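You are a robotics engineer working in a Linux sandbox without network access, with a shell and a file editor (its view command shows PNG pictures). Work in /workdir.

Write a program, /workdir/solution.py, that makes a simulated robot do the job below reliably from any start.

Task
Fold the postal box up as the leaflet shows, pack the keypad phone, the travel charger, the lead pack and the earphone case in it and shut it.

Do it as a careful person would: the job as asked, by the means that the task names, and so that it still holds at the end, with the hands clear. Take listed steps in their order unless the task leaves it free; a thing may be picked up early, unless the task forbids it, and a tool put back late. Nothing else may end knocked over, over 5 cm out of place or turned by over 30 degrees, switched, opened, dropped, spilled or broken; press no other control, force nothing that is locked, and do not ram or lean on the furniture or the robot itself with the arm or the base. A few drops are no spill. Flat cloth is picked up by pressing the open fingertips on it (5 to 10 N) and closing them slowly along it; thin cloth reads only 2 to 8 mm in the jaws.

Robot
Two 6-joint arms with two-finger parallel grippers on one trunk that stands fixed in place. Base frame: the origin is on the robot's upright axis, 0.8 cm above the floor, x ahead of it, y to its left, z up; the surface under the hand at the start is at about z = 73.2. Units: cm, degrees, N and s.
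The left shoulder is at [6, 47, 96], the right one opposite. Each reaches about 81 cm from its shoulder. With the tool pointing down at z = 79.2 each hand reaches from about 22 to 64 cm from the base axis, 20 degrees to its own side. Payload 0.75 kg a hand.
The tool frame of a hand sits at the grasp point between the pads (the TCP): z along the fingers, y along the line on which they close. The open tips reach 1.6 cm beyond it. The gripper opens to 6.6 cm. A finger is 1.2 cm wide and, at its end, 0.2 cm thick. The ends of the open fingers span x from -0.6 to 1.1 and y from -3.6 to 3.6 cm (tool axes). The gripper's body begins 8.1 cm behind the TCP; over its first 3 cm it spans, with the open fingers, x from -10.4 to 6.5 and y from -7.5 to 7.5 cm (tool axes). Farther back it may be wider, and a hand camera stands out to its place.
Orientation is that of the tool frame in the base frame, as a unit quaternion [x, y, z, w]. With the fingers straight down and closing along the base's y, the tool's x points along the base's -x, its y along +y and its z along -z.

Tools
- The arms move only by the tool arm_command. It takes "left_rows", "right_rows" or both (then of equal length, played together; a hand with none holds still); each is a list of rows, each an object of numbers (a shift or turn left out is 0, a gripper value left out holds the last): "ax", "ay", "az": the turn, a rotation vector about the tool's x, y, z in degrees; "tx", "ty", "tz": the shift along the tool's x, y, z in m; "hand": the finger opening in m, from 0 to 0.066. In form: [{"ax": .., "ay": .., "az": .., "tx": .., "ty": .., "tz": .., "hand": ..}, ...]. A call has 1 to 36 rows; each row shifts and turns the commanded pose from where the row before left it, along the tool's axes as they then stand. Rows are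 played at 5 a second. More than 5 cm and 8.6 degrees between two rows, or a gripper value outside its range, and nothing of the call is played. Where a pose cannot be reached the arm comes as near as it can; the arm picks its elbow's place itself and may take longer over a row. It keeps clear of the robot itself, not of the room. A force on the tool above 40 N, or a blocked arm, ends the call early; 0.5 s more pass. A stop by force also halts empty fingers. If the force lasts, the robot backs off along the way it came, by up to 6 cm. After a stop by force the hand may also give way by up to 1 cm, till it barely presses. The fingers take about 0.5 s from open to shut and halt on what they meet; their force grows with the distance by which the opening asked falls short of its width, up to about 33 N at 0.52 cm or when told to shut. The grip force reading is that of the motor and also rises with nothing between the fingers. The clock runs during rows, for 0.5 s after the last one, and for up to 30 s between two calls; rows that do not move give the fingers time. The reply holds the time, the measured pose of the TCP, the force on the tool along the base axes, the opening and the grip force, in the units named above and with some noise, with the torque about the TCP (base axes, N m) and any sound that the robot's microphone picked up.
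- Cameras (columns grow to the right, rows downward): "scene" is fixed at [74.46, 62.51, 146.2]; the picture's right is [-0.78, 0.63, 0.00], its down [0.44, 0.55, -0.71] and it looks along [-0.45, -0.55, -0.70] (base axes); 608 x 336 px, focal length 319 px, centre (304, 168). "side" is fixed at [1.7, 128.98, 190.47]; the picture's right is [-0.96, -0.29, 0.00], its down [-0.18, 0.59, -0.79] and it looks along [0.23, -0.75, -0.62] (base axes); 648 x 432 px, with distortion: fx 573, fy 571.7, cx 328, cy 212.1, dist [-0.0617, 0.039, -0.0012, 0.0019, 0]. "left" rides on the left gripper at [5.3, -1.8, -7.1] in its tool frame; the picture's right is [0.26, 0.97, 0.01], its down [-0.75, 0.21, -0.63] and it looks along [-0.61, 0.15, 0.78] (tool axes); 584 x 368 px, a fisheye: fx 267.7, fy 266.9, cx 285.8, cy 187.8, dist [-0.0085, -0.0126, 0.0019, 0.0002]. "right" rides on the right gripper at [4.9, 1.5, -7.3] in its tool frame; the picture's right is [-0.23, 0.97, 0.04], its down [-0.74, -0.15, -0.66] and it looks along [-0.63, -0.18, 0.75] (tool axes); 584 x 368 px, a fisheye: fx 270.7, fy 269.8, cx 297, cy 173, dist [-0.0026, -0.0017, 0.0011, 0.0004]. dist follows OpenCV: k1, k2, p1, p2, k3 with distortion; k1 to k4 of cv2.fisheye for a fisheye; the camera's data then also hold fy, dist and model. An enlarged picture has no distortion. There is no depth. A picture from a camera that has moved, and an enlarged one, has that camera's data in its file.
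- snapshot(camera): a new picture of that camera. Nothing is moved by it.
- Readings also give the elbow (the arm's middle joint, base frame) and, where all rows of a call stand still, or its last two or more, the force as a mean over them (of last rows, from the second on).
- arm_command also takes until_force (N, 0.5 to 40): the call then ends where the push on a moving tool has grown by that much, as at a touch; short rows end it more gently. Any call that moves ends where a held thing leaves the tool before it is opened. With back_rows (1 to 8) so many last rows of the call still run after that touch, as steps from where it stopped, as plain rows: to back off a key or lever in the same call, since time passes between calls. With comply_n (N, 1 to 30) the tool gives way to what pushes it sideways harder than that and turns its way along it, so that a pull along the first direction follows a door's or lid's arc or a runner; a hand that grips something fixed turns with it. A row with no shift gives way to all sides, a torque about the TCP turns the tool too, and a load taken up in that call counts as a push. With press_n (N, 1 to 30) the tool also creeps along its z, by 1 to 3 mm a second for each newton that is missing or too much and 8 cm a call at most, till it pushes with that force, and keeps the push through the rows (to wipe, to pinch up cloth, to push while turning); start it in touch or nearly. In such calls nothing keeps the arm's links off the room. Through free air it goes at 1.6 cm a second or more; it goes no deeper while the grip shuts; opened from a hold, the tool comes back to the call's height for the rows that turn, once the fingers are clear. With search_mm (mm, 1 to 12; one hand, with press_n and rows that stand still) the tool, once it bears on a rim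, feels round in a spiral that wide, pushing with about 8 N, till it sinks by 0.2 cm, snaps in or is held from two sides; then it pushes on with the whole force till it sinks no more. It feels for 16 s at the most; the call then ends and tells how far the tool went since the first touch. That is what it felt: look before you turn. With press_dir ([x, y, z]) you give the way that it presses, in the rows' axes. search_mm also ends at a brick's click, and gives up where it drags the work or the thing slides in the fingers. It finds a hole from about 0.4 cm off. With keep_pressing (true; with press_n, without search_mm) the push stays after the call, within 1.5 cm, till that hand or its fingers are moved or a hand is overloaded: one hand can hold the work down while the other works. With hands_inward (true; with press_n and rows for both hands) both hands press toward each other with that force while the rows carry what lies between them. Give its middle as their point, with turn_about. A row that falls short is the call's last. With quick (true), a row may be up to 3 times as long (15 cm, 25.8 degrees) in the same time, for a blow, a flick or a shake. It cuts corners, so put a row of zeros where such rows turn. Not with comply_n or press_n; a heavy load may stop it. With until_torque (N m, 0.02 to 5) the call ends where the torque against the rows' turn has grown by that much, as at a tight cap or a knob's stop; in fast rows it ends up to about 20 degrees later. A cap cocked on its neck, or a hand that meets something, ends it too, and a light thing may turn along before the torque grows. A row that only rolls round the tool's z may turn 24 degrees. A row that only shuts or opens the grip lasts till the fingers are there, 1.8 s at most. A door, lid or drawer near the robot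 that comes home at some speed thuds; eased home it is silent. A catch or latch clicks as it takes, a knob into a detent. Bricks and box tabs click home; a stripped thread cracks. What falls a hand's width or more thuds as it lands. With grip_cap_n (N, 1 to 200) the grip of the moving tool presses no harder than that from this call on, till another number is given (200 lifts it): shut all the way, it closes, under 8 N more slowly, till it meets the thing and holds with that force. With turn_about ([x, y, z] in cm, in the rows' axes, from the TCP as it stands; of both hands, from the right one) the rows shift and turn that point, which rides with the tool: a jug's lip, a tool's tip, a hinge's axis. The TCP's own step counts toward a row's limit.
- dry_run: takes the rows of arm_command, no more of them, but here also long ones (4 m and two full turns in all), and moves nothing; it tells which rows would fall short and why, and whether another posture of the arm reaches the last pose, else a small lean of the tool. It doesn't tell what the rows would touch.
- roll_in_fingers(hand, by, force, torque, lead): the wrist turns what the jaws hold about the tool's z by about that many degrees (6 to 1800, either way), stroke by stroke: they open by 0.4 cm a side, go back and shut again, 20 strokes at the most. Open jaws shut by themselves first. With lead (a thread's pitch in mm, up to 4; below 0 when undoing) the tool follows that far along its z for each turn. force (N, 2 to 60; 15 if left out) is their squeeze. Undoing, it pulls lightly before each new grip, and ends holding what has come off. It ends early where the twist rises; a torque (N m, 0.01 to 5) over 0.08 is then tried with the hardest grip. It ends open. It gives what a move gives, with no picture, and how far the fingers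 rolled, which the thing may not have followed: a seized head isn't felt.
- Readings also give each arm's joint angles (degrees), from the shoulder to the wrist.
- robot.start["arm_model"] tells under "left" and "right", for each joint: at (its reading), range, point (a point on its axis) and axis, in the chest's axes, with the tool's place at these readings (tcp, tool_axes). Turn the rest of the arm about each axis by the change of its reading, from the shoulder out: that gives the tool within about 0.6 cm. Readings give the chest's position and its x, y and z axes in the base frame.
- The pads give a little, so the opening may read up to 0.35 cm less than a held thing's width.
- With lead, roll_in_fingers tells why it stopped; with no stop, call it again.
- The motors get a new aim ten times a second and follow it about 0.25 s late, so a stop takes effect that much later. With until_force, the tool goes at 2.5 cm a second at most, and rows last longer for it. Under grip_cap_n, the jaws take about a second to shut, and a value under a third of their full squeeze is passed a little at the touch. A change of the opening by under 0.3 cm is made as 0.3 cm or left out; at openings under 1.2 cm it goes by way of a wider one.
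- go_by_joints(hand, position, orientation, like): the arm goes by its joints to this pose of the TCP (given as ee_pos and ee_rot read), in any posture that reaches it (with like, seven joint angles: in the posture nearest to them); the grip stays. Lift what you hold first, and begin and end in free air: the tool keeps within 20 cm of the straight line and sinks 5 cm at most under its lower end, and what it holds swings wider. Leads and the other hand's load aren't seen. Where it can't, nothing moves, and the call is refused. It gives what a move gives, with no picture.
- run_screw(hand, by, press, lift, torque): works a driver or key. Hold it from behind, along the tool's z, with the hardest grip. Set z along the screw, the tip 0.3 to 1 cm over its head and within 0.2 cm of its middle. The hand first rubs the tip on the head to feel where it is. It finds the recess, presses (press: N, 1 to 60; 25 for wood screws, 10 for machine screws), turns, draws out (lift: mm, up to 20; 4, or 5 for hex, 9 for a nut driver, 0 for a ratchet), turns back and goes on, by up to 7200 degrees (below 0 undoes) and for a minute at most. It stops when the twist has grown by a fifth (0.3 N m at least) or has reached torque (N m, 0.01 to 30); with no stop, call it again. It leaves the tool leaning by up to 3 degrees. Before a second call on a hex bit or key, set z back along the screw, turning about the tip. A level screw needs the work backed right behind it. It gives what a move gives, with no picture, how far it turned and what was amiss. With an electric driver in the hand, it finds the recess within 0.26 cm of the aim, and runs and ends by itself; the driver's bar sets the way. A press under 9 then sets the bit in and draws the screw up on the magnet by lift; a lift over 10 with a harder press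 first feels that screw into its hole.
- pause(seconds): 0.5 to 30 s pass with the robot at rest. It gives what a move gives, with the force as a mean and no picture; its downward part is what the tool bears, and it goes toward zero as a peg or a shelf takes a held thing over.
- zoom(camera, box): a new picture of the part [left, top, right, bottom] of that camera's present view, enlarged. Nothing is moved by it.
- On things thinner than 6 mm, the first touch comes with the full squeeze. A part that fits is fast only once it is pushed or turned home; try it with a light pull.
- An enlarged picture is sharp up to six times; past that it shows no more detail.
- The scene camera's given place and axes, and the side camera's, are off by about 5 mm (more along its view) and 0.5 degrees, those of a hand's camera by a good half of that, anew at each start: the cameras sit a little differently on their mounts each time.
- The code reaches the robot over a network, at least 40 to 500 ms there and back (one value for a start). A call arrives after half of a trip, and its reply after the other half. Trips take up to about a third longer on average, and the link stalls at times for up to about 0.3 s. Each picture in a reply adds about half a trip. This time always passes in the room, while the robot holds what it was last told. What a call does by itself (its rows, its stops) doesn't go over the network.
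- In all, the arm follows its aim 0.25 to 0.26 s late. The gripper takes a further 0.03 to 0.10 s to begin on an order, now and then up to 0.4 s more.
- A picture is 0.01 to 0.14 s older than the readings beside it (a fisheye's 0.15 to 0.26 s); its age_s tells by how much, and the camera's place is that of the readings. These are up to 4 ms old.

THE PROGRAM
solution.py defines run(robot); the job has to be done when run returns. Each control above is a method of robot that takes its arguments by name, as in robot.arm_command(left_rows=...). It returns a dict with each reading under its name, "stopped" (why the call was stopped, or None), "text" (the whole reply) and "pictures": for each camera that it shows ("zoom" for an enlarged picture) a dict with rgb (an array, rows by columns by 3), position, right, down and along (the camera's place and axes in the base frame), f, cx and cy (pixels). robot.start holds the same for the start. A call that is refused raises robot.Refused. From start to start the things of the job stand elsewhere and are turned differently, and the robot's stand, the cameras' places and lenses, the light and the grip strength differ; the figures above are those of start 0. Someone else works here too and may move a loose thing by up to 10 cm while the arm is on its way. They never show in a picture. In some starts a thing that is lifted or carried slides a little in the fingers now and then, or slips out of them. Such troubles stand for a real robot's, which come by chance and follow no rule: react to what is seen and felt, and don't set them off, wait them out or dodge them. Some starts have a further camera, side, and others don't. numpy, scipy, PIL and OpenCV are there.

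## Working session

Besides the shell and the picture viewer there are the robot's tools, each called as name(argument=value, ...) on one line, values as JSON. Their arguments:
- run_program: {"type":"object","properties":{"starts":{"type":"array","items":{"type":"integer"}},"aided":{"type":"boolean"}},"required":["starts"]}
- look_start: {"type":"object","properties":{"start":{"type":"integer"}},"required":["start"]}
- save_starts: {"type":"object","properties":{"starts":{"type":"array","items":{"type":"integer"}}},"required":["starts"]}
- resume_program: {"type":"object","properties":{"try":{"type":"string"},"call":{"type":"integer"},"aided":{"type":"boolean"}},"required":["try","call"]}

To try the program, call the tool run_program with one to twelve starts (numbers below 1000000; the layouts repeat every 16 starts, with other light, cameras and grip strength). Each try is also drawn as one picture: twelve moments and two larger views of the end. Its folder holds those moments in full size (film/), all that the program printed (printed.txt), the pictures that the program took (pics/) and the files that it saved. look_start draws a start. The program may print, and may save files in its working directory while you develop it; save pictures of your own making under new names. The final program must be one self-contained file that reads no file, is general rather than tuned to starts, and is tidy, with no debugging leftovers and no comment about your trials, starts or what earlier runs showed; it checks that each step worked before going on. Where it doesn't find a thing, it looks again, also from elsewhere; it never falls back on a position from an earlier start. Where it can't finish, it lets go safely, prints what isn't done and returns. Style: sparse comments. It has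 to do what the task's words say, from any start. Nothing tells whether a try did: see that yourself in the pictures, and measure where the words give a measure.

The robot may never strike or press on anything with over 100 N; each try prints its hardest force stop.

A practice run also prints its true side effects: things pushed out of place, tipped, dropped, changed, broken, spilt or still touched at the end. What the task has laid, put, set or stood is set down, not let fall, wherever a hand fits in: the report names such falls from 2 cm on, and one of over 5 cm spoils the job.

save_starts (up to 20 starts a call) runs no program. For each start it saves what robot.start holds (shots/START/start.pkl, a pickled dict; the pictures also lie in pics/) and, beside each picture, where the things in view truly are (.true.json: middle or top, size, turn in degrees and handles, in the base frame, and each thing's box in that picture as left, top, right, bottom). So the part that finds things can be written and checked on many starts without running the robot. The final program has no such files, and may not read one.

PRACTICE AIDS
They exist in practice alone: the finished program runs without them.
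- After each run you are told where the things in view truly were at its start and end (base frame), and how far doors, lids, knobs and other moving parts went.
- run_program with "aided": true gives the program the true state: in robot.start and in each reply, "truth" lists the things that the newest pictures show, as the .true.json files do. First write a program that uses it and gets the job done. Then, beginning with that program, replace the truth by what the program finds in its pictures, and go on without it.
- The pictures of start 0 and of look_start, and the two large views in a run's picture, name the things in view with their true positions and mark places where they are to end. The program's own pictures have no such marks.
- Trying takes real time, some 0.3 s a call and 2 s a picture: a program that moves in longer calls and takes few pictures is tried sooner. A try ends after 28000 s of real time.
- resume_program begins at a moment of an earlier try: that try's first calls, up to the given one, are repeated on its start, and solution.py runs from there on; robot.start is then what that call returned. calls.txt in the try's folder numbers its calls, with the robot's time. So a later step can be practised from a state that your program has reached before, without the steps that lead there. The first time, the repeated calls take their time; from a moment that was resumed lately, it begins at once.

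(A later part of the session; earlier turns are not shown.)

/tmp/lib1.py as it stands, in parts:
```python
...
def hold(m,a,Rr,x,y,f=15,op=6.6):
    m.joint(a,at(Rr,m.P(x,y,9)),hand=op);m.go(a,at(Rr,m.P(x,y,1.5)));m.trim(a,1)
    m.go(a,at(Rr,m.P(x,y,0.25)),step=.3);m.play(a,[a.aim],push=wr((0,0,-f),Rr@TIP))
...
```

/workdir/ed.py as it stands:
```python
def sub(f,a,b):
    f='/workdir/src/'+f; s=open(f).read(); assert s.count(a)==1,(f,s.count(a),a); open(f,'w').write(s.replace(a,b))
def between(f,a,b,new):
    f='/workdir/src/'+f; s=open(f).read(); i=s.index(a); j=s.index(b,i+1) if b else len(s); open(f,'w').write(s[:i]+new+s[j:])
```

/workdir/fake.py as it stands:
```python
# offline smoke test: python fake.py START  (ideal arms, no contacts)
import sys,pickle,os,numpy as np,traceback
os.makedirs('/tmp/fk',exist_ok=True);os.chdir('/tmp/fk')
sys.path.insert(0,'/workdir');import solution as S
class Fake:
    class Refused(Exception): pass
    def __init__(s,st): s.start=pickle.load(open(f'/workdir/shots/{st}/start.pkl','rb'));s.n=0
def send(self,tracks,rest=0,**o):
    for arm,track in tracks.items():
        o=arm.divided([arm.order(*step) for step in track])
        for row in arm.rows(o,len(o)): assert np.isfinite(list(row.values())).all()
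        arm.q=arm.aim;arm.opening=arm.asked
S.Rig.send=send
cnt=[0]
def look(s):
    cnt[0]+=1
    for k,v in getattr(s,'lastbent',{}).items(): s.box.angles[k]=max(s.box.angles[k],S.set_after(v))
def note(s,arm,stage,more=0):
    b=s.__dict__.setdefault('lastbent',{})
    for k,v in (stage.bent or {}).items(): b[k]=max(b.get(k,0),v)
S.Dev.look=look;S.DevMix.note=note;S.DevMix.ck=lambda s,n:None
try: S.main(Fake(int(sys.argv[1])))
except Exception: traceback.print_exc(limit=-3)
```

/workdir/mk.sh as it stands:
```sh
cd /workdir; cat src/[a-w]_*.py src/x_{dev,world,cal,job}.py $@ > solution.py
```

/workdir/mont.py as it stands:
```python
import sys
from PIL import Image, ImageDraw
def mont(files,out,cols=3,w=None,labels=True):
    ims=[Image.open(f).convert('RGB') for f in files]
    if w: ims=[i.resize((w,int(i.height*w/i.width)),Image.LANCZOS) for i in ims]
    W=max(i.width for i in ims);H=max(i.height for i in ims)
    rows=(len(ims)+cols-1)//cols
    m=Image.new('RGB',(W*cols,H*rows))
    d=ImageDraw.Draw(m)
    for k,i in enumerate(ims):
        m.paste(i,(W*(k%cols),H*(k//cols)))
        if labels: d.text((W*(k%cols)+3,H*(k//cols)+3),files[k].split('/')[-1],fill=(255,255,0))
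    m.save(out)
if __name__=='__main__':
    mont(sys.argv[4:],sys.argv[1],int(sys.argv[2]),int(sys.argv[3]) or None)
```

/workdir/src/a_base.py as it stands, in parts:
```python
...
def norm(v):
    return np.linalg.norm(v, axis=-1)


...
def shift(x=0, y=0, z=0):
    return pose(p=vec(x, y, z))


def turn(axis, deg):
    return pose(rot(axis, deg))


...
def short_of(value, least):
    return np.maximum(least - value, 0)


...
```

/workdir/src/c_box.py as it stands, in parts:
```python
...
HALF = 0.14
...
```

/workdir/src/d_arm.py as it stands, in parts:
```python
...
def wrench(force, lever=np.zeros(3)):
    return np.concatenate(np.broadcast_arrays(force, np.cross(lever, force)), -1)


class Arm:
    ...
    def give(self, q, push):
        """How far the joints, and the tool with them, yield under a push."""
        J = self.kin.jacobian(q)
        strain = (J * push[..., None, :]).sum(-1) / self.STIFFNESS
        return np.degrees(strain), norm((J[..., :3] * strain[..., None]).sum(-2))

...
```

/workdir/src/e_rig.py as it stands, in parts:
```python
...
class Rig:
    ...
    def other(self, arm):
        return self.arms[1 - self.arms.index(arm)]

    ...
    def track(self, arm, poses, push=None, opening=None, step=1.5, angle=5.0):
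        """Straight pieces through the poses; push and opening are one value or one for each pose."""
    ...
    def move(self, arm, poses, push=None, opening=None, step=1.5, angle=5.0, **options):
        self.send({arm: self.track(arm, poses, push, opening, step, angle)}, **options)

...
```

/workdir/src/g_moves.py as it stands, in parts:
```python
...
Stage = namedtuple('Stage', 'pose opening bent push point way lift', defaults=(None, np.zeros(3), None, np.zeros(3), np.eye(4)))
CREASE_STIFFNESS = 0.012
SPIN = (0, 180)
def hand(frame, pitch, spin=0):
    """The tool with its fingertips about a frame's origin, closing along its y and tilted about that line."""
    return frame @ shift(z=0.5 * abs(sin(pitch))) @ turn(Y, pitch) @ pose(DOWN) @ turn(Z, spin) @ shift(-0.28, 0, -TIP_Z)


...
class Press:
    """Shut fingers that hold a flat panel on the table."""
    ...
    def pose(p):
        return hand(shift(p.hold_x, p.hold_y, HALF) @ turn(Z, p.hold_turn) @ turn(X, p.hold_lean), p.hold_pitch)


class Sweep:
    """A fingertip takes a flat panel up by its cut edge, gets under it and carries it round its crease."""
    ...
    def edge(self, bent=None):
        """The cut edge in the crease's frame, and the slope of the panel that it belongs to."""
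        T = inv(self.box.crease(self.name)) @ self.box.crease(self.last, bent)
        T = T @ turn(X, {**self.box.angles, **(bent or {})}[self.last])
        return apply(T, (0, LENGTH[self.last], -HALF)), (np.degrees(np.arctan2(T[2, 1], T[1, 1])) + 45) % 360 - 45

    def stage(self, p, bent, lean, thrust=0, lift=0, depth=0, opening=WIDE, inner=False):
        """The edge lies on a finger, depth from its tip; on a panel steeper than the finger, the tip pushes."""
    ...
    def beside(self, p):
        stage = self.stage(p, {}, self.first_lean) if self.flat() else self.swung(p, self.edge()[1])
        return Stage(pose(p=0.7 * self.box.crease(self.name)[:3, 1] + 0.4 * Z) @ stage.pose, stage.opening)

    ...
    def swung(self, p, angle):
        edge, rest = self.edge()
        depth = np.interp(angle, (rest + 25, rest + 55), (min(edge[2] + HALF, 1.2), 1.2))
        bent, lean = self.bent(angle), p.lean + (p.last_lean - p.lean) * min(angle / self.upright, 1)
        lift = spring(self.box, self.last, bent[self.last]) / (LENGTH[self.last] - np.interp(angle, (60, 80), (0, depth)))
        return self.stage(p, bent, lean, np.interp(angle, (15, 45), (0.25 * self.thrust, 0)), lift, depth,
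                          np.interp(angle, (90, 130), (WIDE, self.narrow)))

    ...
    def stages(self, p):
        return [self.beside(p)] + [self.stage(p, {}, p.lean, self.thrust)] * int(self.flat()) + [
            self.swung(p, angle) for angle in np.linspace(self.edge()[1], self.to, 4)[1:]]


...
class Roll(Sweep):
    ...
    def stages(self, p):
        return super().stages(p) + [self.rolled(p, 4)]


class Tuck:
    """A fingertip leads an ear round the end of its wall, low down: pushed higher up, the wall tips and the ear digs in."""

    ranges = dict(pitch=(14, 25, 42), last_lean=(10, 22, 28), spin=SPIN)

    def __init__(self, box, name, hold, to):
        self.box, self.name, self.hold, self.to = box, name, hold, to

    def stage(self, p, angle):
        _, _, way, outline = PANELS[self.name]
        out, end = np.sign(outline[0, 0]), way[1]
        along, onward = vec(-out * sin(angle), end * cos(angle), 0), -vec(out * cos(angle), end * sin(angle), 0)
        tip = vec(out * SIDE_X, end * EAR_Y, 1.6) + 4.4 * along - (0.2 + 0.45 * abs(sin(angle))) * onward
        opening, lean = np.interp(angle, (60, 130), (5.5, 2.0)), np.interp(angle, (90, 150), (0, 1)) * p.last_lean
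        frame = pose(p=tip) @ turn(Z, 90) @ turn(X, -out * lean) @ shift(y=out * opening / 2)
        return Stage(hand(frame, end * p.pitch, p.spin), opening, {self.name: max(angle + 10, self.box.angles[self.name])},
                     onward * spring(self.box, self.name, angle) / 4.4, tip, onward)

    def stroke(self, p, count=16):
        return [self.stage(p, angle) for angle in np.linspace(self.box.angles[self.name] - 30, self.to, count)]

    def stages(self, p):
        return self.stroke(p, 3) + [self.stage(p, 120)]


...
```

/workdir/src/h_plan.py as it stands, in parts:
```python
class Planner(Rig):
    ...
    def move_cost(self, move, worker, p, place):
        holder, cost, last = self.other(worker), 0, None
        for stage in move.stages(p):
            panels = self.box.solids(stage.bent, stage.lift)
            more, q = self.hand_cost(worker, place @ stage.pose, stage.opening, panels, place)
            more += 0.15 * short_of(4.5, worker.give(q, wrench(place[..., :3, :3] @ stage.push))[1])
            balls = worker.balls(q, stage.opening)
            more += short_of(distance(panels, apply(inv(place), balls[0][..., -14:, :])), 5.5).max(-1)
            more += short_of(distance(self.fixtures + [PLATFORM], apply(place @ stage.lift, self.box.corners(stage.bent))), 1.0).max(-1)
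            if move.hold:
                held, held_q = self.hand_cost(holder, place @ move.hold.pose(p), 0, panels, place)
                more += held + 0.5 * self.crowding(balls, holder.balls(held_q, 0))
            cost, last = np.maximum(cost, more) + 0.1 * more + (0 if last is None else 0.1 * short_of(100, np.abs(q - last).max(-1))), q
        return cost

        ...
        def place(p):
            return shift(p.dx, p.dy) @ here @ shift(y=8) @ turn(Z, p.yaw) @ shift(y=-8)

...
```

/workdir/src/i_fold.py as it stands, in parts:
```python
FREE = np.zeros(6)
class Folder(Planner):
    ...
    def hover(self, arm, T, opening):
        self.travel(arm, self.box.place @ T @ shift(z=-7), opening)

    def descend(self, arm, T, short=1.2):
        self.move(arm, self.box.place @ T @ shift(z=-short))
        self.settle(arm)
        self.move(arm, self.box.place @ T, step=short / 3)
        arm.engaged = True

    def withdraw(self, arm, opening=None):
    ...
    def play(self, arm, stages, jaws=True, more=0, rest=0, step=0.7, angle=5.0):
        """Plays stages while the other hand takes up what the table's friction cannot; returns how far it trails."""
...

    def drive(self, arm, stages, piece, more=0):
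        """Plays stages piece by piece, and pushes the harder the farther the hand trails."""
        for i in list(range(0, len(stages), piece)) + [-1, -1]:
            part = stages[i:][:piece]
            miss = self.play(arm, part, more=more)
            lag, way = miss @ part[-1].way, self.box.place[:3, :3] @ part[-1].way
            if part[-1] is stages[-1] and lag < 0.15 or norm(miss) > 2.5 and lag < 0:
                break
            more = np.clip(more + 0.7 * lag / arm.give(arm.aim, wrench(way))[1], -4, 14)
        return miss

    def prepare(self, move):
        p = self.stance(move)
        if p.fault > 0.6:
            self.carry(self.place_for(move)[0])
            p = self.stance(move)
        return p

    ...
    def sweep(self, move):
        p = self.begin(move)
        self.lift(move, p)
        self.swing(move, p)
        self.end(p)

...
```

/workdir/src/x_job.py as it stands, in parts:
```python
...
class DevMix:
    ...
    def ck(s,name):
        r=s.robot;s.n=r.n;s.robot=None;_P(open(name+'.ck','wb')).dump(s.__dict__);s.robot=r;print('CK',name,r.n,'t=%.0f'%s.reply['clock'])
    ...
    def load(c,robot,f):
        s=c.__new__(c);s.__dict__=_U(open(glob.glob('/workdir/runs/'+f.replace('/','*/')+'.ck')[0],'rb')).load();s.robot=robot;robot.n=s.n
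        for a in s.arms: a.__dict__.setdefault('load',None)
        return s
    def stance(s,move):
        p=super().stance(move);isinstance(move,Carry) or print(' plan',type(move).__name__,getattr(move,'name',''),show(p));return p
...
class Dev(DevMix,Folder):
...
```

resume_program(try="058_start6", call=450, aided=true)

```text
start 6: the program ran to its end; ended at 863 s after 57 calls; force stops 0; side effects: none; picture: runs/059_start6/film.png
truly, at the start (base frame, cm): postal box middle [42.6, 4.8, 75.0], turned -170.0 degrees; keypad phone middle [28.9, 32.0, 75.7], turned 128.0 degrees; postal box inside top [42.6, 4.6, 75.1], turned -170.0 degrees; travel charger middle [50.0, 32.9, 75.8], turned 174.0 degrees; lead pack middle [46.4, -41.3, 75.8], turned -123.0 degrees; earphone case middle [38.7, -36.0, 75.8], turned -59.0 degrees; postal box right front ear middle [27.2, 13.6, 75.0], turned to -0.0 degrees (shut 90.0, open 0.0); postal box right lid wing middle [33.9, -19.1, 75.0], turned to 0.0 degrees (shut 90.0, open 0.0); postal box right side middle [29.1, 2.5, 75.0], turned to 0.0 degrees (shut 90.0, open 0.0); postal box right back ear middle [31.0, -8.4, 75.0], turned to 0.0 degrees (shut 90.0, open 0.0); postal box front wall middle [40.7, 15.7, 75.0], turned to -0.0 degrees (shut 90.0, open 0.0); postal box wall top middle [40.2, 18.5, 75.0], turned to -0.0 degrees (shut 90.0, open 0.0); postal box lid middle [46.2, -16.6, 75.0], turned to 0.0 degrees (shut 90.0, open 0.0); postal box inner wall middle [39.7, 21.2, 75.0], turned to -0.0 degrees (shut 90.0, open 0.0); postal box back wall middle [44.4, -6.2, 75.0], turned to -0.0 degrees (shut 90.0, open 0.0); postal box lid flap middle [48.0, -26.6, 75.0], turned to 0.0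 degrees (shut 90.0, open 0.0)
truly, at the end (base frame, cm): postal box middle [44.5, 14.3, 75.0], turned 177.0 degrees; keypad phone middle [28.9, 32.0, 75.7], turned 128.0 degrees; postal box inside top [44.5, 14.1, 75.1], turned 177.0 degrees; travel charger middle [50.0, 32.9, 75.8], turned 174.0 degrees; lead pack middle [46.4, -41.3, 75.8], turned -123.0 degrees; earphone case middle [34.9, -39.3, 75.8], turned -60.0 degrees; postal box lid flap middle [42.7, -16.8, 76.6], turned to 51.9 degrees (shut 90.0, open 0.0); postal box left lid wing middle [53.6, -8.3, 76.9], turned to 99.1 degrees (shut 90.0, open 0.0); postal box lid middle [43.3, -7.4, 75.0], turned to 0.0 degrees (shut 90.0, open 0.0); postal box right lid wing middle [32.4, -7.1, 76.9], turned to 86.1 degrees (shut 90.0, open 0.0); postal box right back ear middle [35.7, 6.2, 77.4], turned to 84.6 degrees (shut 90.0, open 0.0); postal box back wall middle [43.9, 3.2, 75.0], turned to -0.0 degrees (shut 90.0, open 0.0); postal box left back ear middle [52.4, 5.2, 77.4], turned to 83.8 degrees (shut 90.0, open 0.0); postal box right side middle [33.4, 14.9, 77.4], turned to 91.4 degrees (shut 90.0, open 0.0); postal box left side middle [55.6, 13.7, 77.4], turned to 89.9 degrees (shut 90.0, open 0.0); postal box wall top middle [45.0, 22.6, 79.9], turned to 84.2 degrees (shut 90.0, open 0.0)
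truly, parts that move: postal box right front ear turns from 90 (shut) to 0 (open) degrees: -0 at the start, -0 to -0 on the way, -0 at the end; postal box right lid wing turns from 90 (shut) to 0 (open) degrees: 0 at the start, 0 to 163.6 on the way, 86.1 at the end; postal box right side turns from 90 (shut) to 0 (open) degrees: 0 at the start, 0 to 91.4 on the way, 91.4 at the end; postal box right back ear turns from 90 (shut) to 0 (open) degrees: 0 at the start, 0 to 84.6 on the way, 84.6 at the end; postal box front wall turns from 90 (shut) to 0 (open) degrees: -0 at the start, -0 to 89.5 on the way, 89.5 at the end; postal box wall top turns from 90 (shut) to 0 (open) degrees: -0 at the start, -0 to 84.2 on the way, 84.2 at the end; postal box lid turns from 90 (shut) to 0 (open) degrees: 0 at the start, 0 to 0.1 on the way, 0 at the end; postal box inner wall turns from 90 (shut) to 0 (open) degrees: -0 at the start, -0 to 95.1 on the way, 94.9 at the end
```

```bash
cd /workdir; cut -c1-110 runs/059*/dev.txt
```

```text
 plan Sweep flap along=-1.5 pitch=0.0 lean=-30.3 last_lean=-7.3 spin=180.0 hx=6.0 hy=19.3 hturn=4.3 hlean=10.2
  look [ 46.3  13.  171.9] wing+=63 back ear+=85 wing-=99 back ear-=84 side+=91 side-=90 inner=95
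     |  e [-0.3 -0.9  0.3] w 6.6 m0.0  
    9/23 |  e [-0.6 -1.2  1. ] w 6.6 m0.0  
    21/33 |  e [-0.4 -1.3  0.9] w 6.6 m-3.8  
    28/12 |  e [ 1.1 -2.1  0.7] w 6.56 m-4.0  
     |  e [-0.4  0.1  0.3] w 6.56 m0.0  
  look [ 44.4  14.3 176.4] flap=12 wing+=63 back ear+=85 wing-=99 back ear-=84 side+=91 side-=90 inner=95
    22/16 |  e [-0.2  0.3 -0.3] w 6.6 m0.0  
    42/35 |  e [-0.2  0.5 -0.2] w 6.6 m0.9  
    61/71 |  e [-0.2 -0.3  0.5] w 6.6 m1.7  
    81/99 |  e [ 0.  -0.8  0.5] w 6.6 m1.0  
    101/115 |  e [ 0.1 -0.8  0.3] w 5.65 m-0.1  
    120/131 |  e [ 0.3 -1.   0.5] w 3.93 m-1.0  
    140/68 |  e [ 0.7 -0.9  0.1] w 2.99 m-1.9  
    60/52 |  e [-0.1 -0.1 -0.1] w 6.59 m0.0  
  look [ 44.5  14.3 176.6] wing+=63 flap=52 back ear+=85 wing-=99 side+=91 back ear-=84 side-=90 rim=84
CK a 483 t=819
 plan Sweep wing+ along=0.1 pitch=11.0 lean=-26.1 last_lean=-14.0 spin=0.0 hx=-2.1 hy=24.7 hturn=93.3 hlean=-1
  look [ 44.5  14.3 176.8] flap=52 wing-=99 wing+=63 back ear+=85 back ear-=84 side+=91 side-=90 rim=84
    73/71 |  e [0.2 0.2 0.3] w 6.58 m0.0  
    93/95 |  e [-0.2  0.1  0.3] w 6.33 m0.1  
    113/118 |  e [-0.6 -0.1  0.4] w 4.58 m-0.1  
    133/134 |  e [-0.9 -0.2  0.5] w 3.14 m-0.4  
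    153/149 |  e [-0.8 -0.2  0.5] w 3.12 m-0.8  
    168/164 |  e [-0.7 -0.3  0.3] w 3.1 m-0.8  
    77/86 |  e [ 0.4  0.2 -0.2] w 6.56 m0.0  
  look [ 44.5  14.3 176.8] flap=52 wing-=99 wing+=86 back ear+=85 back ear-=84 side+=91 side-=90 rim=84
CK b 507 t=862
```

```bash
cd /workdir; python - <<'E'
from ed import *
sub('g_moves.py',"(min(edge[2] + HALF, 1.2), 1.2))","(min(edge[2] + HALF, 1.2), 1.2)) + np.interp(angle, (70, 110), (0, 0.5))")
sub('g_moves.py',"CREASE_STIFFNESS = 0.012","CREASE_STIFFNESS = 0.009")
sub('g_moves.py',"class Tuck:",'''class Lid(Sweep):
    """The lid raises the back wall, and then comes over the tray."""

    def __init__(self, box, hold, to):
        super().__init__(box, 'back', hold, to, 45, 3.5)
        self.last, self.first_lean = 'lid', -38
        self.ranges.update(lean=(-50, -44, -38), last_lean=(-48, -40, -20))

    def bent(self, angle):
        lid = max(angle - 90, self.box.angles['lid'])
        return {'back': angle - lid, 'lid': lid}

    def swung(self, p, angle):
        lean = p.lean + (p.last_lean - p.lean) * np.interp(angle, (90, 180), (0, 1))
        depth = min(np.interp(angle, (60, 135, 160), (2.2, 4, 7)), 1.2 * self.edge(self.bent(angle))[0][2])
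        return self.stage(p, self.bent(angle), lean, 0, 0.8, depth)


class Tuck:''')
between('i_fold.py',"    def drive(","    def prepare(",'''    def drive(self, arm, stages, piece):
        """Plays stages piece by piece; what the hand trails by is made up partly by force and partly by way."""
        force = lead = 0
        for i in list(range(0, len(stages), piece)) + [-1, -1]:
            part = stages[i:][:piece]
            soft = arm.give(arm.aim, wrench(self.box.place[:3, :3] @ part[-1].way))[1]
            miss = self.play(arm, part, more=np.clip(force + lead / soft, -5, 14))
            lag = miss @ part[-1].way
            if part[-1] is stages[-1] and lag < 0.15 or norm(miss) > 2.5 and lag < 0:
                break
            share = 1 / (1 + 25 * soft ** 2)
            force, lead = force + 0.7 * lag * (1 - share) / soft, lead + 0.7 * lag * share
        return miss

''')
sub('h_plan.py',"                more += held + 0.5","                more += 0.01 * short_of(abs(np.cross(stage.pose[..., :3, 3] - move.hold.pose(p)[..., :3, 3], stage.push)[..., 2]), 15)\n                more += held + 0.5")
E
cat > /tmp/m.py <<'E'
def main(robot):
    J=Dev.load(robot,'059/b');J.watch=()
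    J.sweep(Sweep(J.box,'wing+',lid,172));J.ck('a')
    J.sweep(Sweep(J.box,'flap',lid2,150));J.ck('b')
    J.focus=((0,10,6),26);J.watch=('flap','back ear+','back ear-')
    J.sweep(Lid(J.box,Press((-7,0,7),(-5,0,4),15),120));J.ck('c')
E
bash mk.sh /tmp/m.py; python fake.py 6
```

```text
 plan Sweep wing+ along=0.4 pitch=4.2 lean=-31.6 last_lean=-10.6 spin=0.0 hx=-5.0 hy=24.0 hturn=-159.8 hlean=4.0 hpitch=5.3 fault=0.2 score=0.3 left
 plan Sweep flap along=-1.3 pitch=-4.4 lean=-30.3 last_lean=-10.9 spin=180.0 hx=3.9 hy=20.2 hturn=-22.5 hlean=20.9 hpitch=19.6 fault=0.2 score=0.3 right
 plan Lid back along=1.2 pitch=10.8 lean=-44.7 last_lean=-39.0 spin=180.0 hx=0.1 hy=-0.1 hturn=270.0 hlean=0.8 hpitch=24.0 fault=0.2 score=0.4 right
```

```bash
cd /workdir; python - <<'E'
from ed import *
sub('h_plan.py',"short_of(abs(np.cross(stage.pose[..., :3, 3] - move.hold.pose(p)[..., :3, 3], stage.push)[..., 2]), 15)","short_of(15, abs(np.cross((stage.pose - move.hold.pose(p))[..., :3, 3], stage.push)[..., 2]))")
E
bash mk.sh /tmp/m.py; python fake.py 6
```

```text
 plan Sweep wing+ along=0.3 pitch=11.9 lean=-27.3 last_lean=-11.0 spin=0.0 hx=-3.7 hy=22.2 hturn=-82.6 hlean=9.7 hpitch=-20.2 fault=0.0 score=0.1 left
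 plan Sweep flap along=-0.1 pitch=-10.8 lean=-28.3 last_lean=-17.1 spin=180.0 hx=2.9 hy=18.6 hturn=-12.4 hlean=17.8 hpitch=8.6 fault=0.0 score=0.2 right
 plan Lid back along=0.9 pitch=12.2 lean=-45.4 last_lean=-40.0 spin=180.0 hx=-1.3 hy=-1.0 hturn=-72.7 hlean=9.6 hpitch=14.8 fault=0.0 score=0.1 right
```

resume_program(try="059_start6", call=507, aided=true)

```text
start 6: the program ran to its end; ended at 1005 s after 79 calls; force stops 0; side effects: none; picture: runs/060_start6/film.png
truly, at the start (base frame, cm): postal box middle [42.6, 4.8, 75.0], turned -170.0 degrees; keypad phone middle [28.9, 32.0, 75.7], turned 128.0 degrees; postal box inside top [42.6, 4.6, 75.1], turned -170.0 degrees; travel charger middle [50.0, 32.9, 75.8], turned 174.0 degrees; lead pack middle [46.4, -41.3, 75.8], turned -123.0 degrees; earphone case middle [38.7, -36.0, 75.8], turned -59.0 degrees; postal box right front ear middle [27.2, 13.6, 75.0], turned to -0.0 degrees (shut 90.0, open 0.0); postal box right lid wing middle [33.9, -19.1, 75.0], turned to 0.0 degrees (shut 90.0, open 0.0); postal box right side middle [29.1, 2.5, 75.0], turned to 0.0 degrees (shut 90.0, open 0.0); postal box right back ear middle [31.0, -8.4, 75.0], turned to 0.0 degrees (shut 90.0, open 0.0); postal box front wall middle [40.7, 15.7, 75.0], turned to -0.0 degrees (shut 90.0, open 0.0); postal box wall top middle [40.2, 18.5, 75.0], turned to -0.0 degrees (shut 90.0, open 0.0); postal box lid middle [46.2, -16.6, 75.0], turned to 0.0 degrees (shut 90.0, open 0.0); postal box inner wall middle [39.7, 21.2, 75.0], turned to -0.0 degrees (shut 90.0, open 0.0); postal box back wall middle [44.4, -6.2, 75.0], turned to -0.0 degrees (shut 90.0, open 0.0); postal box lid flap middle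 [48.0, -26.6, 75.0], turned to 0.0 degrees (shut 90.0, open 0.0)
truly, at the end (base frame, cm): postal box middle [44.5, 14.8, 75.0], turned 178.0 degrees; keypad phone middle [28.9, 32.0, 75.7], turned 128.0 degrees; postal box inside top [44.4, 14.6, 75.1], turned 178.0 degrees; travel charger middle [50.0, 32.9, 75.8], turned 174.0 degrees; lead pack middle [46.4, -41.3, 75.8], turned -123.0 degrees; earphone case middle [34.9, -39.3, 75.8], turned -60.0 degrees; postal box wall top middle [44.8, 23.1, 79.9], turned to 84.3 degrees (shut 90.0, open 0.0); postal box lid flap middle [43.5, -7.9, 91.2], turned to 80.4 degrees (shut 90.0, open 0.0); postal box inner wall middle [44.8, 22.7, 77.5], turned to 94.9 degrees (shut 90.0, open 0.0); postal box front wall middle [44.8, 23.4, 77.4], turned to 89.4 degrees (shut 90.0, open 0.0); postal box right front ear middle [36.6, 23.4, 77.4], turned to 89.6 degrees (shut 90.0, open 0.0); postal box left side middle [55.6, 14.3, 77.4], turned to 89.6 degrees (shut 90.0, open 0.0); postal box right side middle [33.3, 15.2, 77.4], turned to 90.3 degrees (shut 90.0, open 0.0); postal box lid middle [43.7, -3.5, 83.7], turned to 12.0 degrees (shut 90.0, open 0.0); postal box left back ear middle [52.5, 5.9, 77.4], turned to 84.9 degrees (shut 90.0, open 0.0); postal box back wall middle [44.0, 4.1, 76.4], turned to 34.6 degrees (shut 90.0, open 0.0)
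truly, parts that move: postal box right front ear turns from 90 (shut) to 0 (open) degrees: -0 at the start, -0 to 89.6 on the way, 89.6 at the end; postal box right lid wing turns from 90 (shut) to 0 (open) degrees: 0 at the start, 0 to 165.8 on the way, 91.2 at the end; postal box right side turns from 90 (shut) to 0 (open) degrees: 0 at the start, 0 to 91.4 on the way, 90.3 at the end; postal box right back ear turns from 90 (shut) to 0 (open) degrees: 0 at the start, 0 to 88.9 on the way, 86 at the end; postal box front wall turns from 90 (shut) to 0 (open) degrees: -0 at the start, -0 to 89.4 on the way, 89.4 at the end; postal box wall top turns from 90 (shut) to 0 (open) degrees: -0 at the start, -0 to 84.3 on the way, 84.3 at the end; postal box lid turns from 90 (shut) to 0 (open) degrees: 0 at the start, 0 to 29.9 on the way, 12 at the end; postal box inner wall turns from 90 (shut) to 0 (open) degrees: -0 at the start, -0 to 95 on the way, 94.9 at the end
```

```bash
cd /workdir; cut -c1-110 runs/060*/dev.txt
```

```text
 plan Sweep wing+ along=0.3 pitch=11.9 lean=-27.3 last_lean=-11.0 spin=0.0 hx=-3.7 hy=22.2 hturn=-82.6 hlean=9
  look [ 44.5  14.3 176.8] wing-=99 flap=52 wing+=86 back ear-=84 back ear+=85 side+=91 side-=90 rim=84
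    96/92 |  e [0.1 0.1 0.2] w 6.07 m0.0  
    115/115 |  e [-0.3  0.   0.4] w 4.44 m0.1  
    134/138 |  e [-0.7 -0.3  0.1] w 3.12 m-0.1  
    153/150 |  e [-0.6 -0.2  0.3] w 3.11 m-0.6  
    172/166 |  e [-0.7 -0.3  0.2] w 3.08 m-0.8  
    79/91 |  e [ 0.  -0.1 -0.4] w 6.54 m0.0  
  look [ 44.5  14.3 176.7] wing-=99 wing+=91 flap=52 back ear+=85 back ear-=84 side+=91 side-=90 rim=84
CK a 529 t=900
 plan Sweep flap along=-0.4 pitch=-8.7 lean=-30.1 last_lean=-18.3 spin=180.0 hx=-0.6 hy=18.2 hturn=-118.8 hlea
  look [ 44.5  14.4 176.7] flap=52 wing-=99 back ear-=84 wing+=91 back ear+=85 side-=90 side+=91 inner=95
    62/67 |  e [-0.3 -0.1  0.1] w 6.58 m0.0  
    81/90 |  e [-0.3 -0.3  0.3] w 6.6 m-0.1  
    101/110 |  e [-0.2 -0.5  0.5] w 5.65 m-0.6  
    121/129 |  e [-0.1 -0.9  0.6] w 3.85 m-1.2  
    140/142 |  e [-0.  -0.7  0.5] w 2.97 m-2.0  
    150/149 |  e [ 0.  -0.7  0.4] w 2.96 m-2.4  
    66/80 |  e [-0.4  0.1 -0. ] w 6.6 m0.0  
  look [ 44.4  14.4 176.6] flap=80 back ear+=85 back ear-=84 wing+=91 wing-=99 side+=91 side-=90 rim=84
CK b 552 t=935
 plan Lid back along=-0.1 pitch=11.2 lean=-47.7 last_lean=-42.7 spin=180.0 hx=-1.1 hy=0.1 hturn=-89.5 hlean=-4
  look [ 44.4  14.4 176.7] inner=95 front=89 rim=84 flap=80 side-=90 front ear+=90 side+=91 back ear-=84 back 
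     | 80 nan 84 e [-0.1  0.1 -0. ] w 6.6 m0.0  
    15/7 0/10 | 80 nan 84 e [-0.2  0.1  0.1] w 6.6 m0.0  
    33/15 0/24 | 80 nan 84 e [ 0.  -0.3  0.2] w 6.6 m-0.1  
    45/24 0/28 | 80 nan 84 e [ 0.4 -0.2 -0.2] w 6.6 m-0.8  
     | 80 nan 84 e [-0.2  0.   0.1] w 6.6 m0.0  
  look [ 44.5  14.8 177.6] flap=80 inner=95 front=89 rim=84 lid=10 side-=90 side+=91 back ear-=84 back=4 wing+
    14/nan 10/14 | 80 nan 84 e [0.  0.1 0. ] w 6.6 m0.0  
    33/22 10/24 | 80 nan 84 e [ 0.1  0.2 -0.3] w 6.6 m0.0  
    52/40 10/28 | 80 86 86 e [0.2 0.  0.2] w 6.6 m0.7  
    71/58 10/28 | 80 88 87 e [0.  0.1 0.1] w 6.6 m0.6  
    90/77 11/28 | 80 89 89 e [ 0.1  0.2 -0.1] w 6.6 m0.7  
    90/90 30/30 | 80 nan 90 e [ 0.1 -0.  -0. ] w 6.59 m1.0  
    30/36 10/12 | 80 nan 85 e [-0.1 -0.1  0.5] w 6.6 m0.0  
  look [ 44.5  14.8 177.7] rim=84 flap=80 inner=95 front=89 front ear+=90 side-=90 side+=90 lid=12 back ear-=8
CK c 586 t=1004
```

```bash
cd /workdir; cat > /tmp/m.py <<'E'
class Guide:
    ranges = dict(hold_x=(-4, 0, 4), hold_way=(-45, 0, 45), hold_turn=(-270, 0, 270), hold_lean=(35, 45, 55))
    force = 0
    @staticmethod
    def pose(p, y=-9.6, z=3.2):
        return shift(p.hold_x, y, z) @ turn(Z, p.hold_way) @ turn(X, p.hold_lean) @ hand(turn(Z, p.hold_turn), 0)
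def main(robot):
    J=Dev.load(robot,'060/c');J.watch=('flap','wing+','wing-','side+','side-');J.verbose=2;J.focus=((0,0,6),22)
    mv=Lid(J.box,Guide,180);p=J.stance(mv);a=p.arm;h=J.other(a)
    J.hover(h,Guide.pose(p),0);J.descend(h,Guide.pose(p));h.engaged=False
    J.hover(a,*mv.beside(p)[:2]);J.look();J.descend(a,mv.beside(p).pose)
    J.drive(a,[mv.swung(p,t) for t in np.linspace(mv.edge()[1],160,24)],4);J.look();J.p=p;J.mv=mv;J.ck('a')
    P=J.box.place
    J.move(h,P@Guide.pose(p,-10,8));J.move(h,P@Guide.pose(p,-6.7,8),wrench(P[:3,1]*1.0),step=.5);J.note(h,mv.swung(p,160));J.look()
    for t,y,z in ((164,-7,7),(168,-7.3,6)):
        J.send({a:J.track(a,P@mv.swung(p,t).pose,step=.3),h:J.track(h,P@Guide.pose(p,y,z),step=.5)});J.note(h,mv.swung(p,t))
    J.look();J.ck('b')
    J.move(h,P@Guide.pose(p,-10,8),FREE);J.note(h,mv.swung(p,168))
    J.drive(a,[mv.swung(p,t) for t in np.linspace(170,181,6)],2);J.look();J.ck('c')
    J.withdraw(a);J.look();robot.pause(seconds=10);J.look()
E
bash mk.sh /tmp/m.py; python fake.py 6
```

```text
 plan Lid back along=3.2 pitch=17.3 lean=-41.1 last_lean=-47.9 spin=0.0 hx=-0.5 hway=-9.7 hturn=-40.4 hlean=43.3 fault=0.0 score=0.3 rightTraceback (most recent call last):
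  File "/workdir/fake.py", line 22, in <module>
    try: S.main(Fake(int(sys.argv[1])))
         ~~~~~~^^^^^^^^^^^^^^^^^^^^^^^^
  File "/workdir/solution.py", line 1156, in main
    J.withdraw(a);J.look();robot.pause(seconds=10);J.look()
                           ^^^^^^^^^^^
AttributeError: 'Fake' object has no attribute 'pause'
```

resume_program(try="060_start6", call=586, aided=true)

```text
start 6: the program ran to its end; ended at 1070 s after 36 calls; force stops 0; side effects: post box lid is still touched; picture: runs/061_start6/film.png
truly, at the start (base frame, cm): postal box middle [42.6, 4.8, 75.0], turned -170.0 degrees; keypad phone middle [28.9, 32.0, 75.7], turned 128.0 degrees; postal box inside top [42.6, 4.6, 75.1], turned -170.0 degrees; travel charger middle [50.0, 32.9, 75.8], turned 174.0 degrees; lead pack middle [46.4, -41.3, 75.8], turned -123.0 degrees; earphone case middle [38.7, -36.0, 75.8], turned -59.0 degrees; postal box right front ear middle [27.2, 13.6, 75.0], turned to -0.0 degrees (shut 90.0, open 0.0); postal box right lid wing middle [33.9, -19.1, 75.0], turned to 0.0 degrees (shut 90.0, open 0.0); postal box right side middle [29.1, 2.5, 75.0], turned to 0.0 degrees (shut 90.0, open 0.0); postal box right back ear middle [31.0, -8.4, 75.0], turned to 0.0 degrees (shut 90.0, open 0.0); postal box front wall middle [40.7, 15.7, 75.0], turned to -0.0 degrees (shut 90.0, open 0.0); postal box wall top middle [40.2, 18.5, 75.0], turned to -0.0 degrees (shut 90.0, open 0.0); postal box lid middle [46.2, -16.6, 75.0], turned to 0.0 degrees (shut 90.0, open 0.0); postal box inner wall middle [39.7, 21.2, 75.0], turned to -0.0 degrees (shut 90.0, open 0.0); postal box back wall middle [44.4, -6.2, 75.0], turned to -0.0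 degrees (shut 90.0, open 0.0); postal box lid flap middle [48.0, -26.6, 75.0], turned to 0.0 degrees (shut 90.0, open 0.0)
truly, at the end (base frame, cm): postal box middle [43.9, 15.9, 75.0], turned 171.0 degrees; keypad phone middle [28.9, 32.0, 75.7], turned 128.0 degrees; postal box inside top [43.8, 15.7, 75.1], turned 171.0 degrees; travel charger middle [50.0, 32.9, 75.8], turned 174.0 degrees; lead pack middle [46.4, -41.3, 75.8], turned -123.0 degrees; earphone case middle [34.9, -39.3, 75.8], turned -60.0 degrees; postal box wall top middle [45.2, 24.1, 79.9], turned to 88.5 degrees (shut 90.0, open 0.0); postal box lid middle [43.5, 13.6, 84.2], turned to 64.6 degrees (shut 90.0, open 0.0); postal box lid flap middle [44.8, 22.1, 87.5], turned to 63.9 degrees (shut 90.0, open 0.0); postal box right lid wing middle [33.2, 16.5, 82.8], turned to 91.1 degrees (shut 90.0, open 0.0); postal box front wall middle [45.2, 24.5, 77.4], turned to 89.4 degrees (shut 90.0, open 0.0); postal box inner wall middle [45.1, 23.8, 77.5], turned to 90.7 degrees (shut 90.0, open 0.0); postal box right side middle [32.9, 17.6, 77.4], turned to 90.3 degrees (shut 90.0, open 0.0); postal box right back ear middle [34.3, 8.9, 77.4], turned to 89.2 degrees (shut 90.0, open 0.0); postal box back wall middle [42.5, 7.0, 77.4], turned to 83.1 degrees (shut 90.0, open 0.0); postal box left lid wing middle [54.0, 13.2, 82.8], turned to 98.9 degrees (shut 90.0, open 0.0)
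truly, parts that move: postal box right front ear turns from 90 (shut) to 0 (open) degrees: -0 at the start, -0 to 89.6 on the way, 89.6 at the end; postal box right lid wing turns from 90 (shut) to 0 (open) degrees: 0 at the start, 0 to 165.8 on the way, 91.1 at the end; postal box right side turns from 90 (shut) to 0 (open) degrees: 0 at the start, 0 to 91.4 on the way, 90.3 at the end; postal box right back ear turns from 90 (shut) to 0 (open) degrees: 0 at the start, 0 to 90.1 on the way, 89.2 at the end; postal box front wall turns from 90 (shut) to 0 (open) degrees: -0 at the start, -0 to 89.4 on the way, 89.4 at the end; postal box wall top turns from 90 (shut) to 0 (open) degrees: -0 at the start, -0 to 88.5 on the way, 88.5 at the end; postal box lid turns from 90 (shut) to 0 (open) degrees: 0 at the start, 0 to 79.5 on the way, 64.6 at the end; postal box inner wall turns from 90 (shut) to 0 (open) degrees: -0 at the start, -0 to 94.9 on the way, 90.7 at the end
```

```bash
cd /workdir; cut -c1-170 runs/061*/dev.txt;  python mont.py /tmp/b.png 3 500 $(ls runs/061*/pics/*zoom.png | tail -6)
```

```text
 plan Lid back along=3.2 pitch=17.3 lean=-41.1 last_lean=-47.9 spin=0.0 hx=-0.5 hway=-9.7 hturn=-40.4 hlean=43.3 fault=0.0 score=0.3 right
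  look [ 44.5  14.8 177.7] rim=84 front=89 inner=95 flap=80 front ear+=90 wing+=91 side-=90 lid=12 side+=90 back ear-=85
    49/nan 12/13 | 80 91 99 90 90 e [0.1 0.1 0.1] w 6.6 m0.0  box [-0.1  0.1  0. ] -1 0 
    69/nan 12/17 | 80 91 99 90 90 e [0.1 0.  0.1] w 6.6 m0.1  box [0.1 1.  0. ] -1 0 
    89/nan 12/20 | 80 91 99 90 90 e [ 0.   0.1 -0.1] w 6.6 m0.2  box [0.1 1.  0. ] -2 0 
    90/nan 31/25 | 80 91 99 90 90 e [-0.1  0.  -0.1] w 6.6 m0.4  box [-0.1  1.   0. ] -3 0 
    90/nan 50/45 | 80 91 99 90 90 e [-0.1  0.   0.2] w 6.58 m0.4  box [-0.1  1.   0. ] -3 0 
    90/90 70/68 | 80 91 nan 90 nan e [ 0.1 -0.  -0.1] w 6.58 m0.7  box [-0.1  1.   0. ] -3 0 
  look [ 44.4  15.8 174.7] rim=84 front=89 inner=95 flap=80 lid=68 wing+=91 front ear+=90 side+=90 back ear+=90 back=90
CK a 604 t=1041
    90/90 70/69 | 93 91 nan 90 nan e [-0.2 -0.4  0.3] w 0.0 m0.0  box [ 0.1 -0.4  0. ] -2 0 
  look [ 44.5  15.4 173.5] flap=93 rim=84 lid=69 inner=95 front=89 wing+=91 front ear+=90 side+=90 back ear+=90 back=90
    90/90 74/75 | 92 91 nan 90 nan e [-0.2 -0.3  0.4] w 0.0 m0.0  box [0. 0. 0.] -1 0 
    90/90 78/75 | 92 91 nan 90 nan e [-0.3 -0.4  0.3] w 0.0 m0.0  box [0.1 0.2 0. ] -2 0 
  look [ 44.6  15.6 171. ] flap=92 rim=85 front=89 inner=94 lid=75 wing+=91 side+=90 back=90 back ear+=90 wing-=99
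CK b 610 t=1048
    90/90 78/75 | 92 91 99 90 nan e [-0.1 -0.4 -0. ] w 0.0 m0.0  box [0. 0. 0.] 0 0 
    90/90 82/75 | 90 91 99 90 nan e [-0.4 -0.2  1.2] w 6.54 m0.0  box [0.2 0.5 0. ] 0 0 
    90/90 87/75 | 90 91 99 90 nan e [-0.4 -0.3  1.9] w 6.51 m2.2  box [0.2 0.7 0. ] 0 0 
    90/90 91/75 | 90 91 99 90 nan e [-0.7 -0.1  2.6] w 6.51 m5.7  box [0.6 1.7 0. ] -2 0 
    90/89 91/76 | 89 91 99 90 nan e [-0.7  0.   2.6] w 6.45 m10.4  box [0.6 1.7 0. ] -2 0 
    90/86 91/80 | 85 91 99 90 nan e [-0.8  0.3  2.5] w 6.42 m14.0  box [0.6 1.7 0. ] -2 0 
  look [ 45.2  17.3 169.3] flap=85 rim=88 lid=80 front=89 inner=91 wing+=91 side+=90 back=86 back ear+=89 wing-=99
CK c 617 t=1055
  look [ 43.9  15.9 171. ] rim=88 lid=65 flap=64 wing+=91 front=89 inner=91 side+=90 back ear+=89 back=83 wing-=99
  look [ 43.9  15.9 171.1] rim=88 lid=65 flap=64 wing+=91 front=89 inner=91 side+=90 back ear+=89 back=83 wing-=99
```

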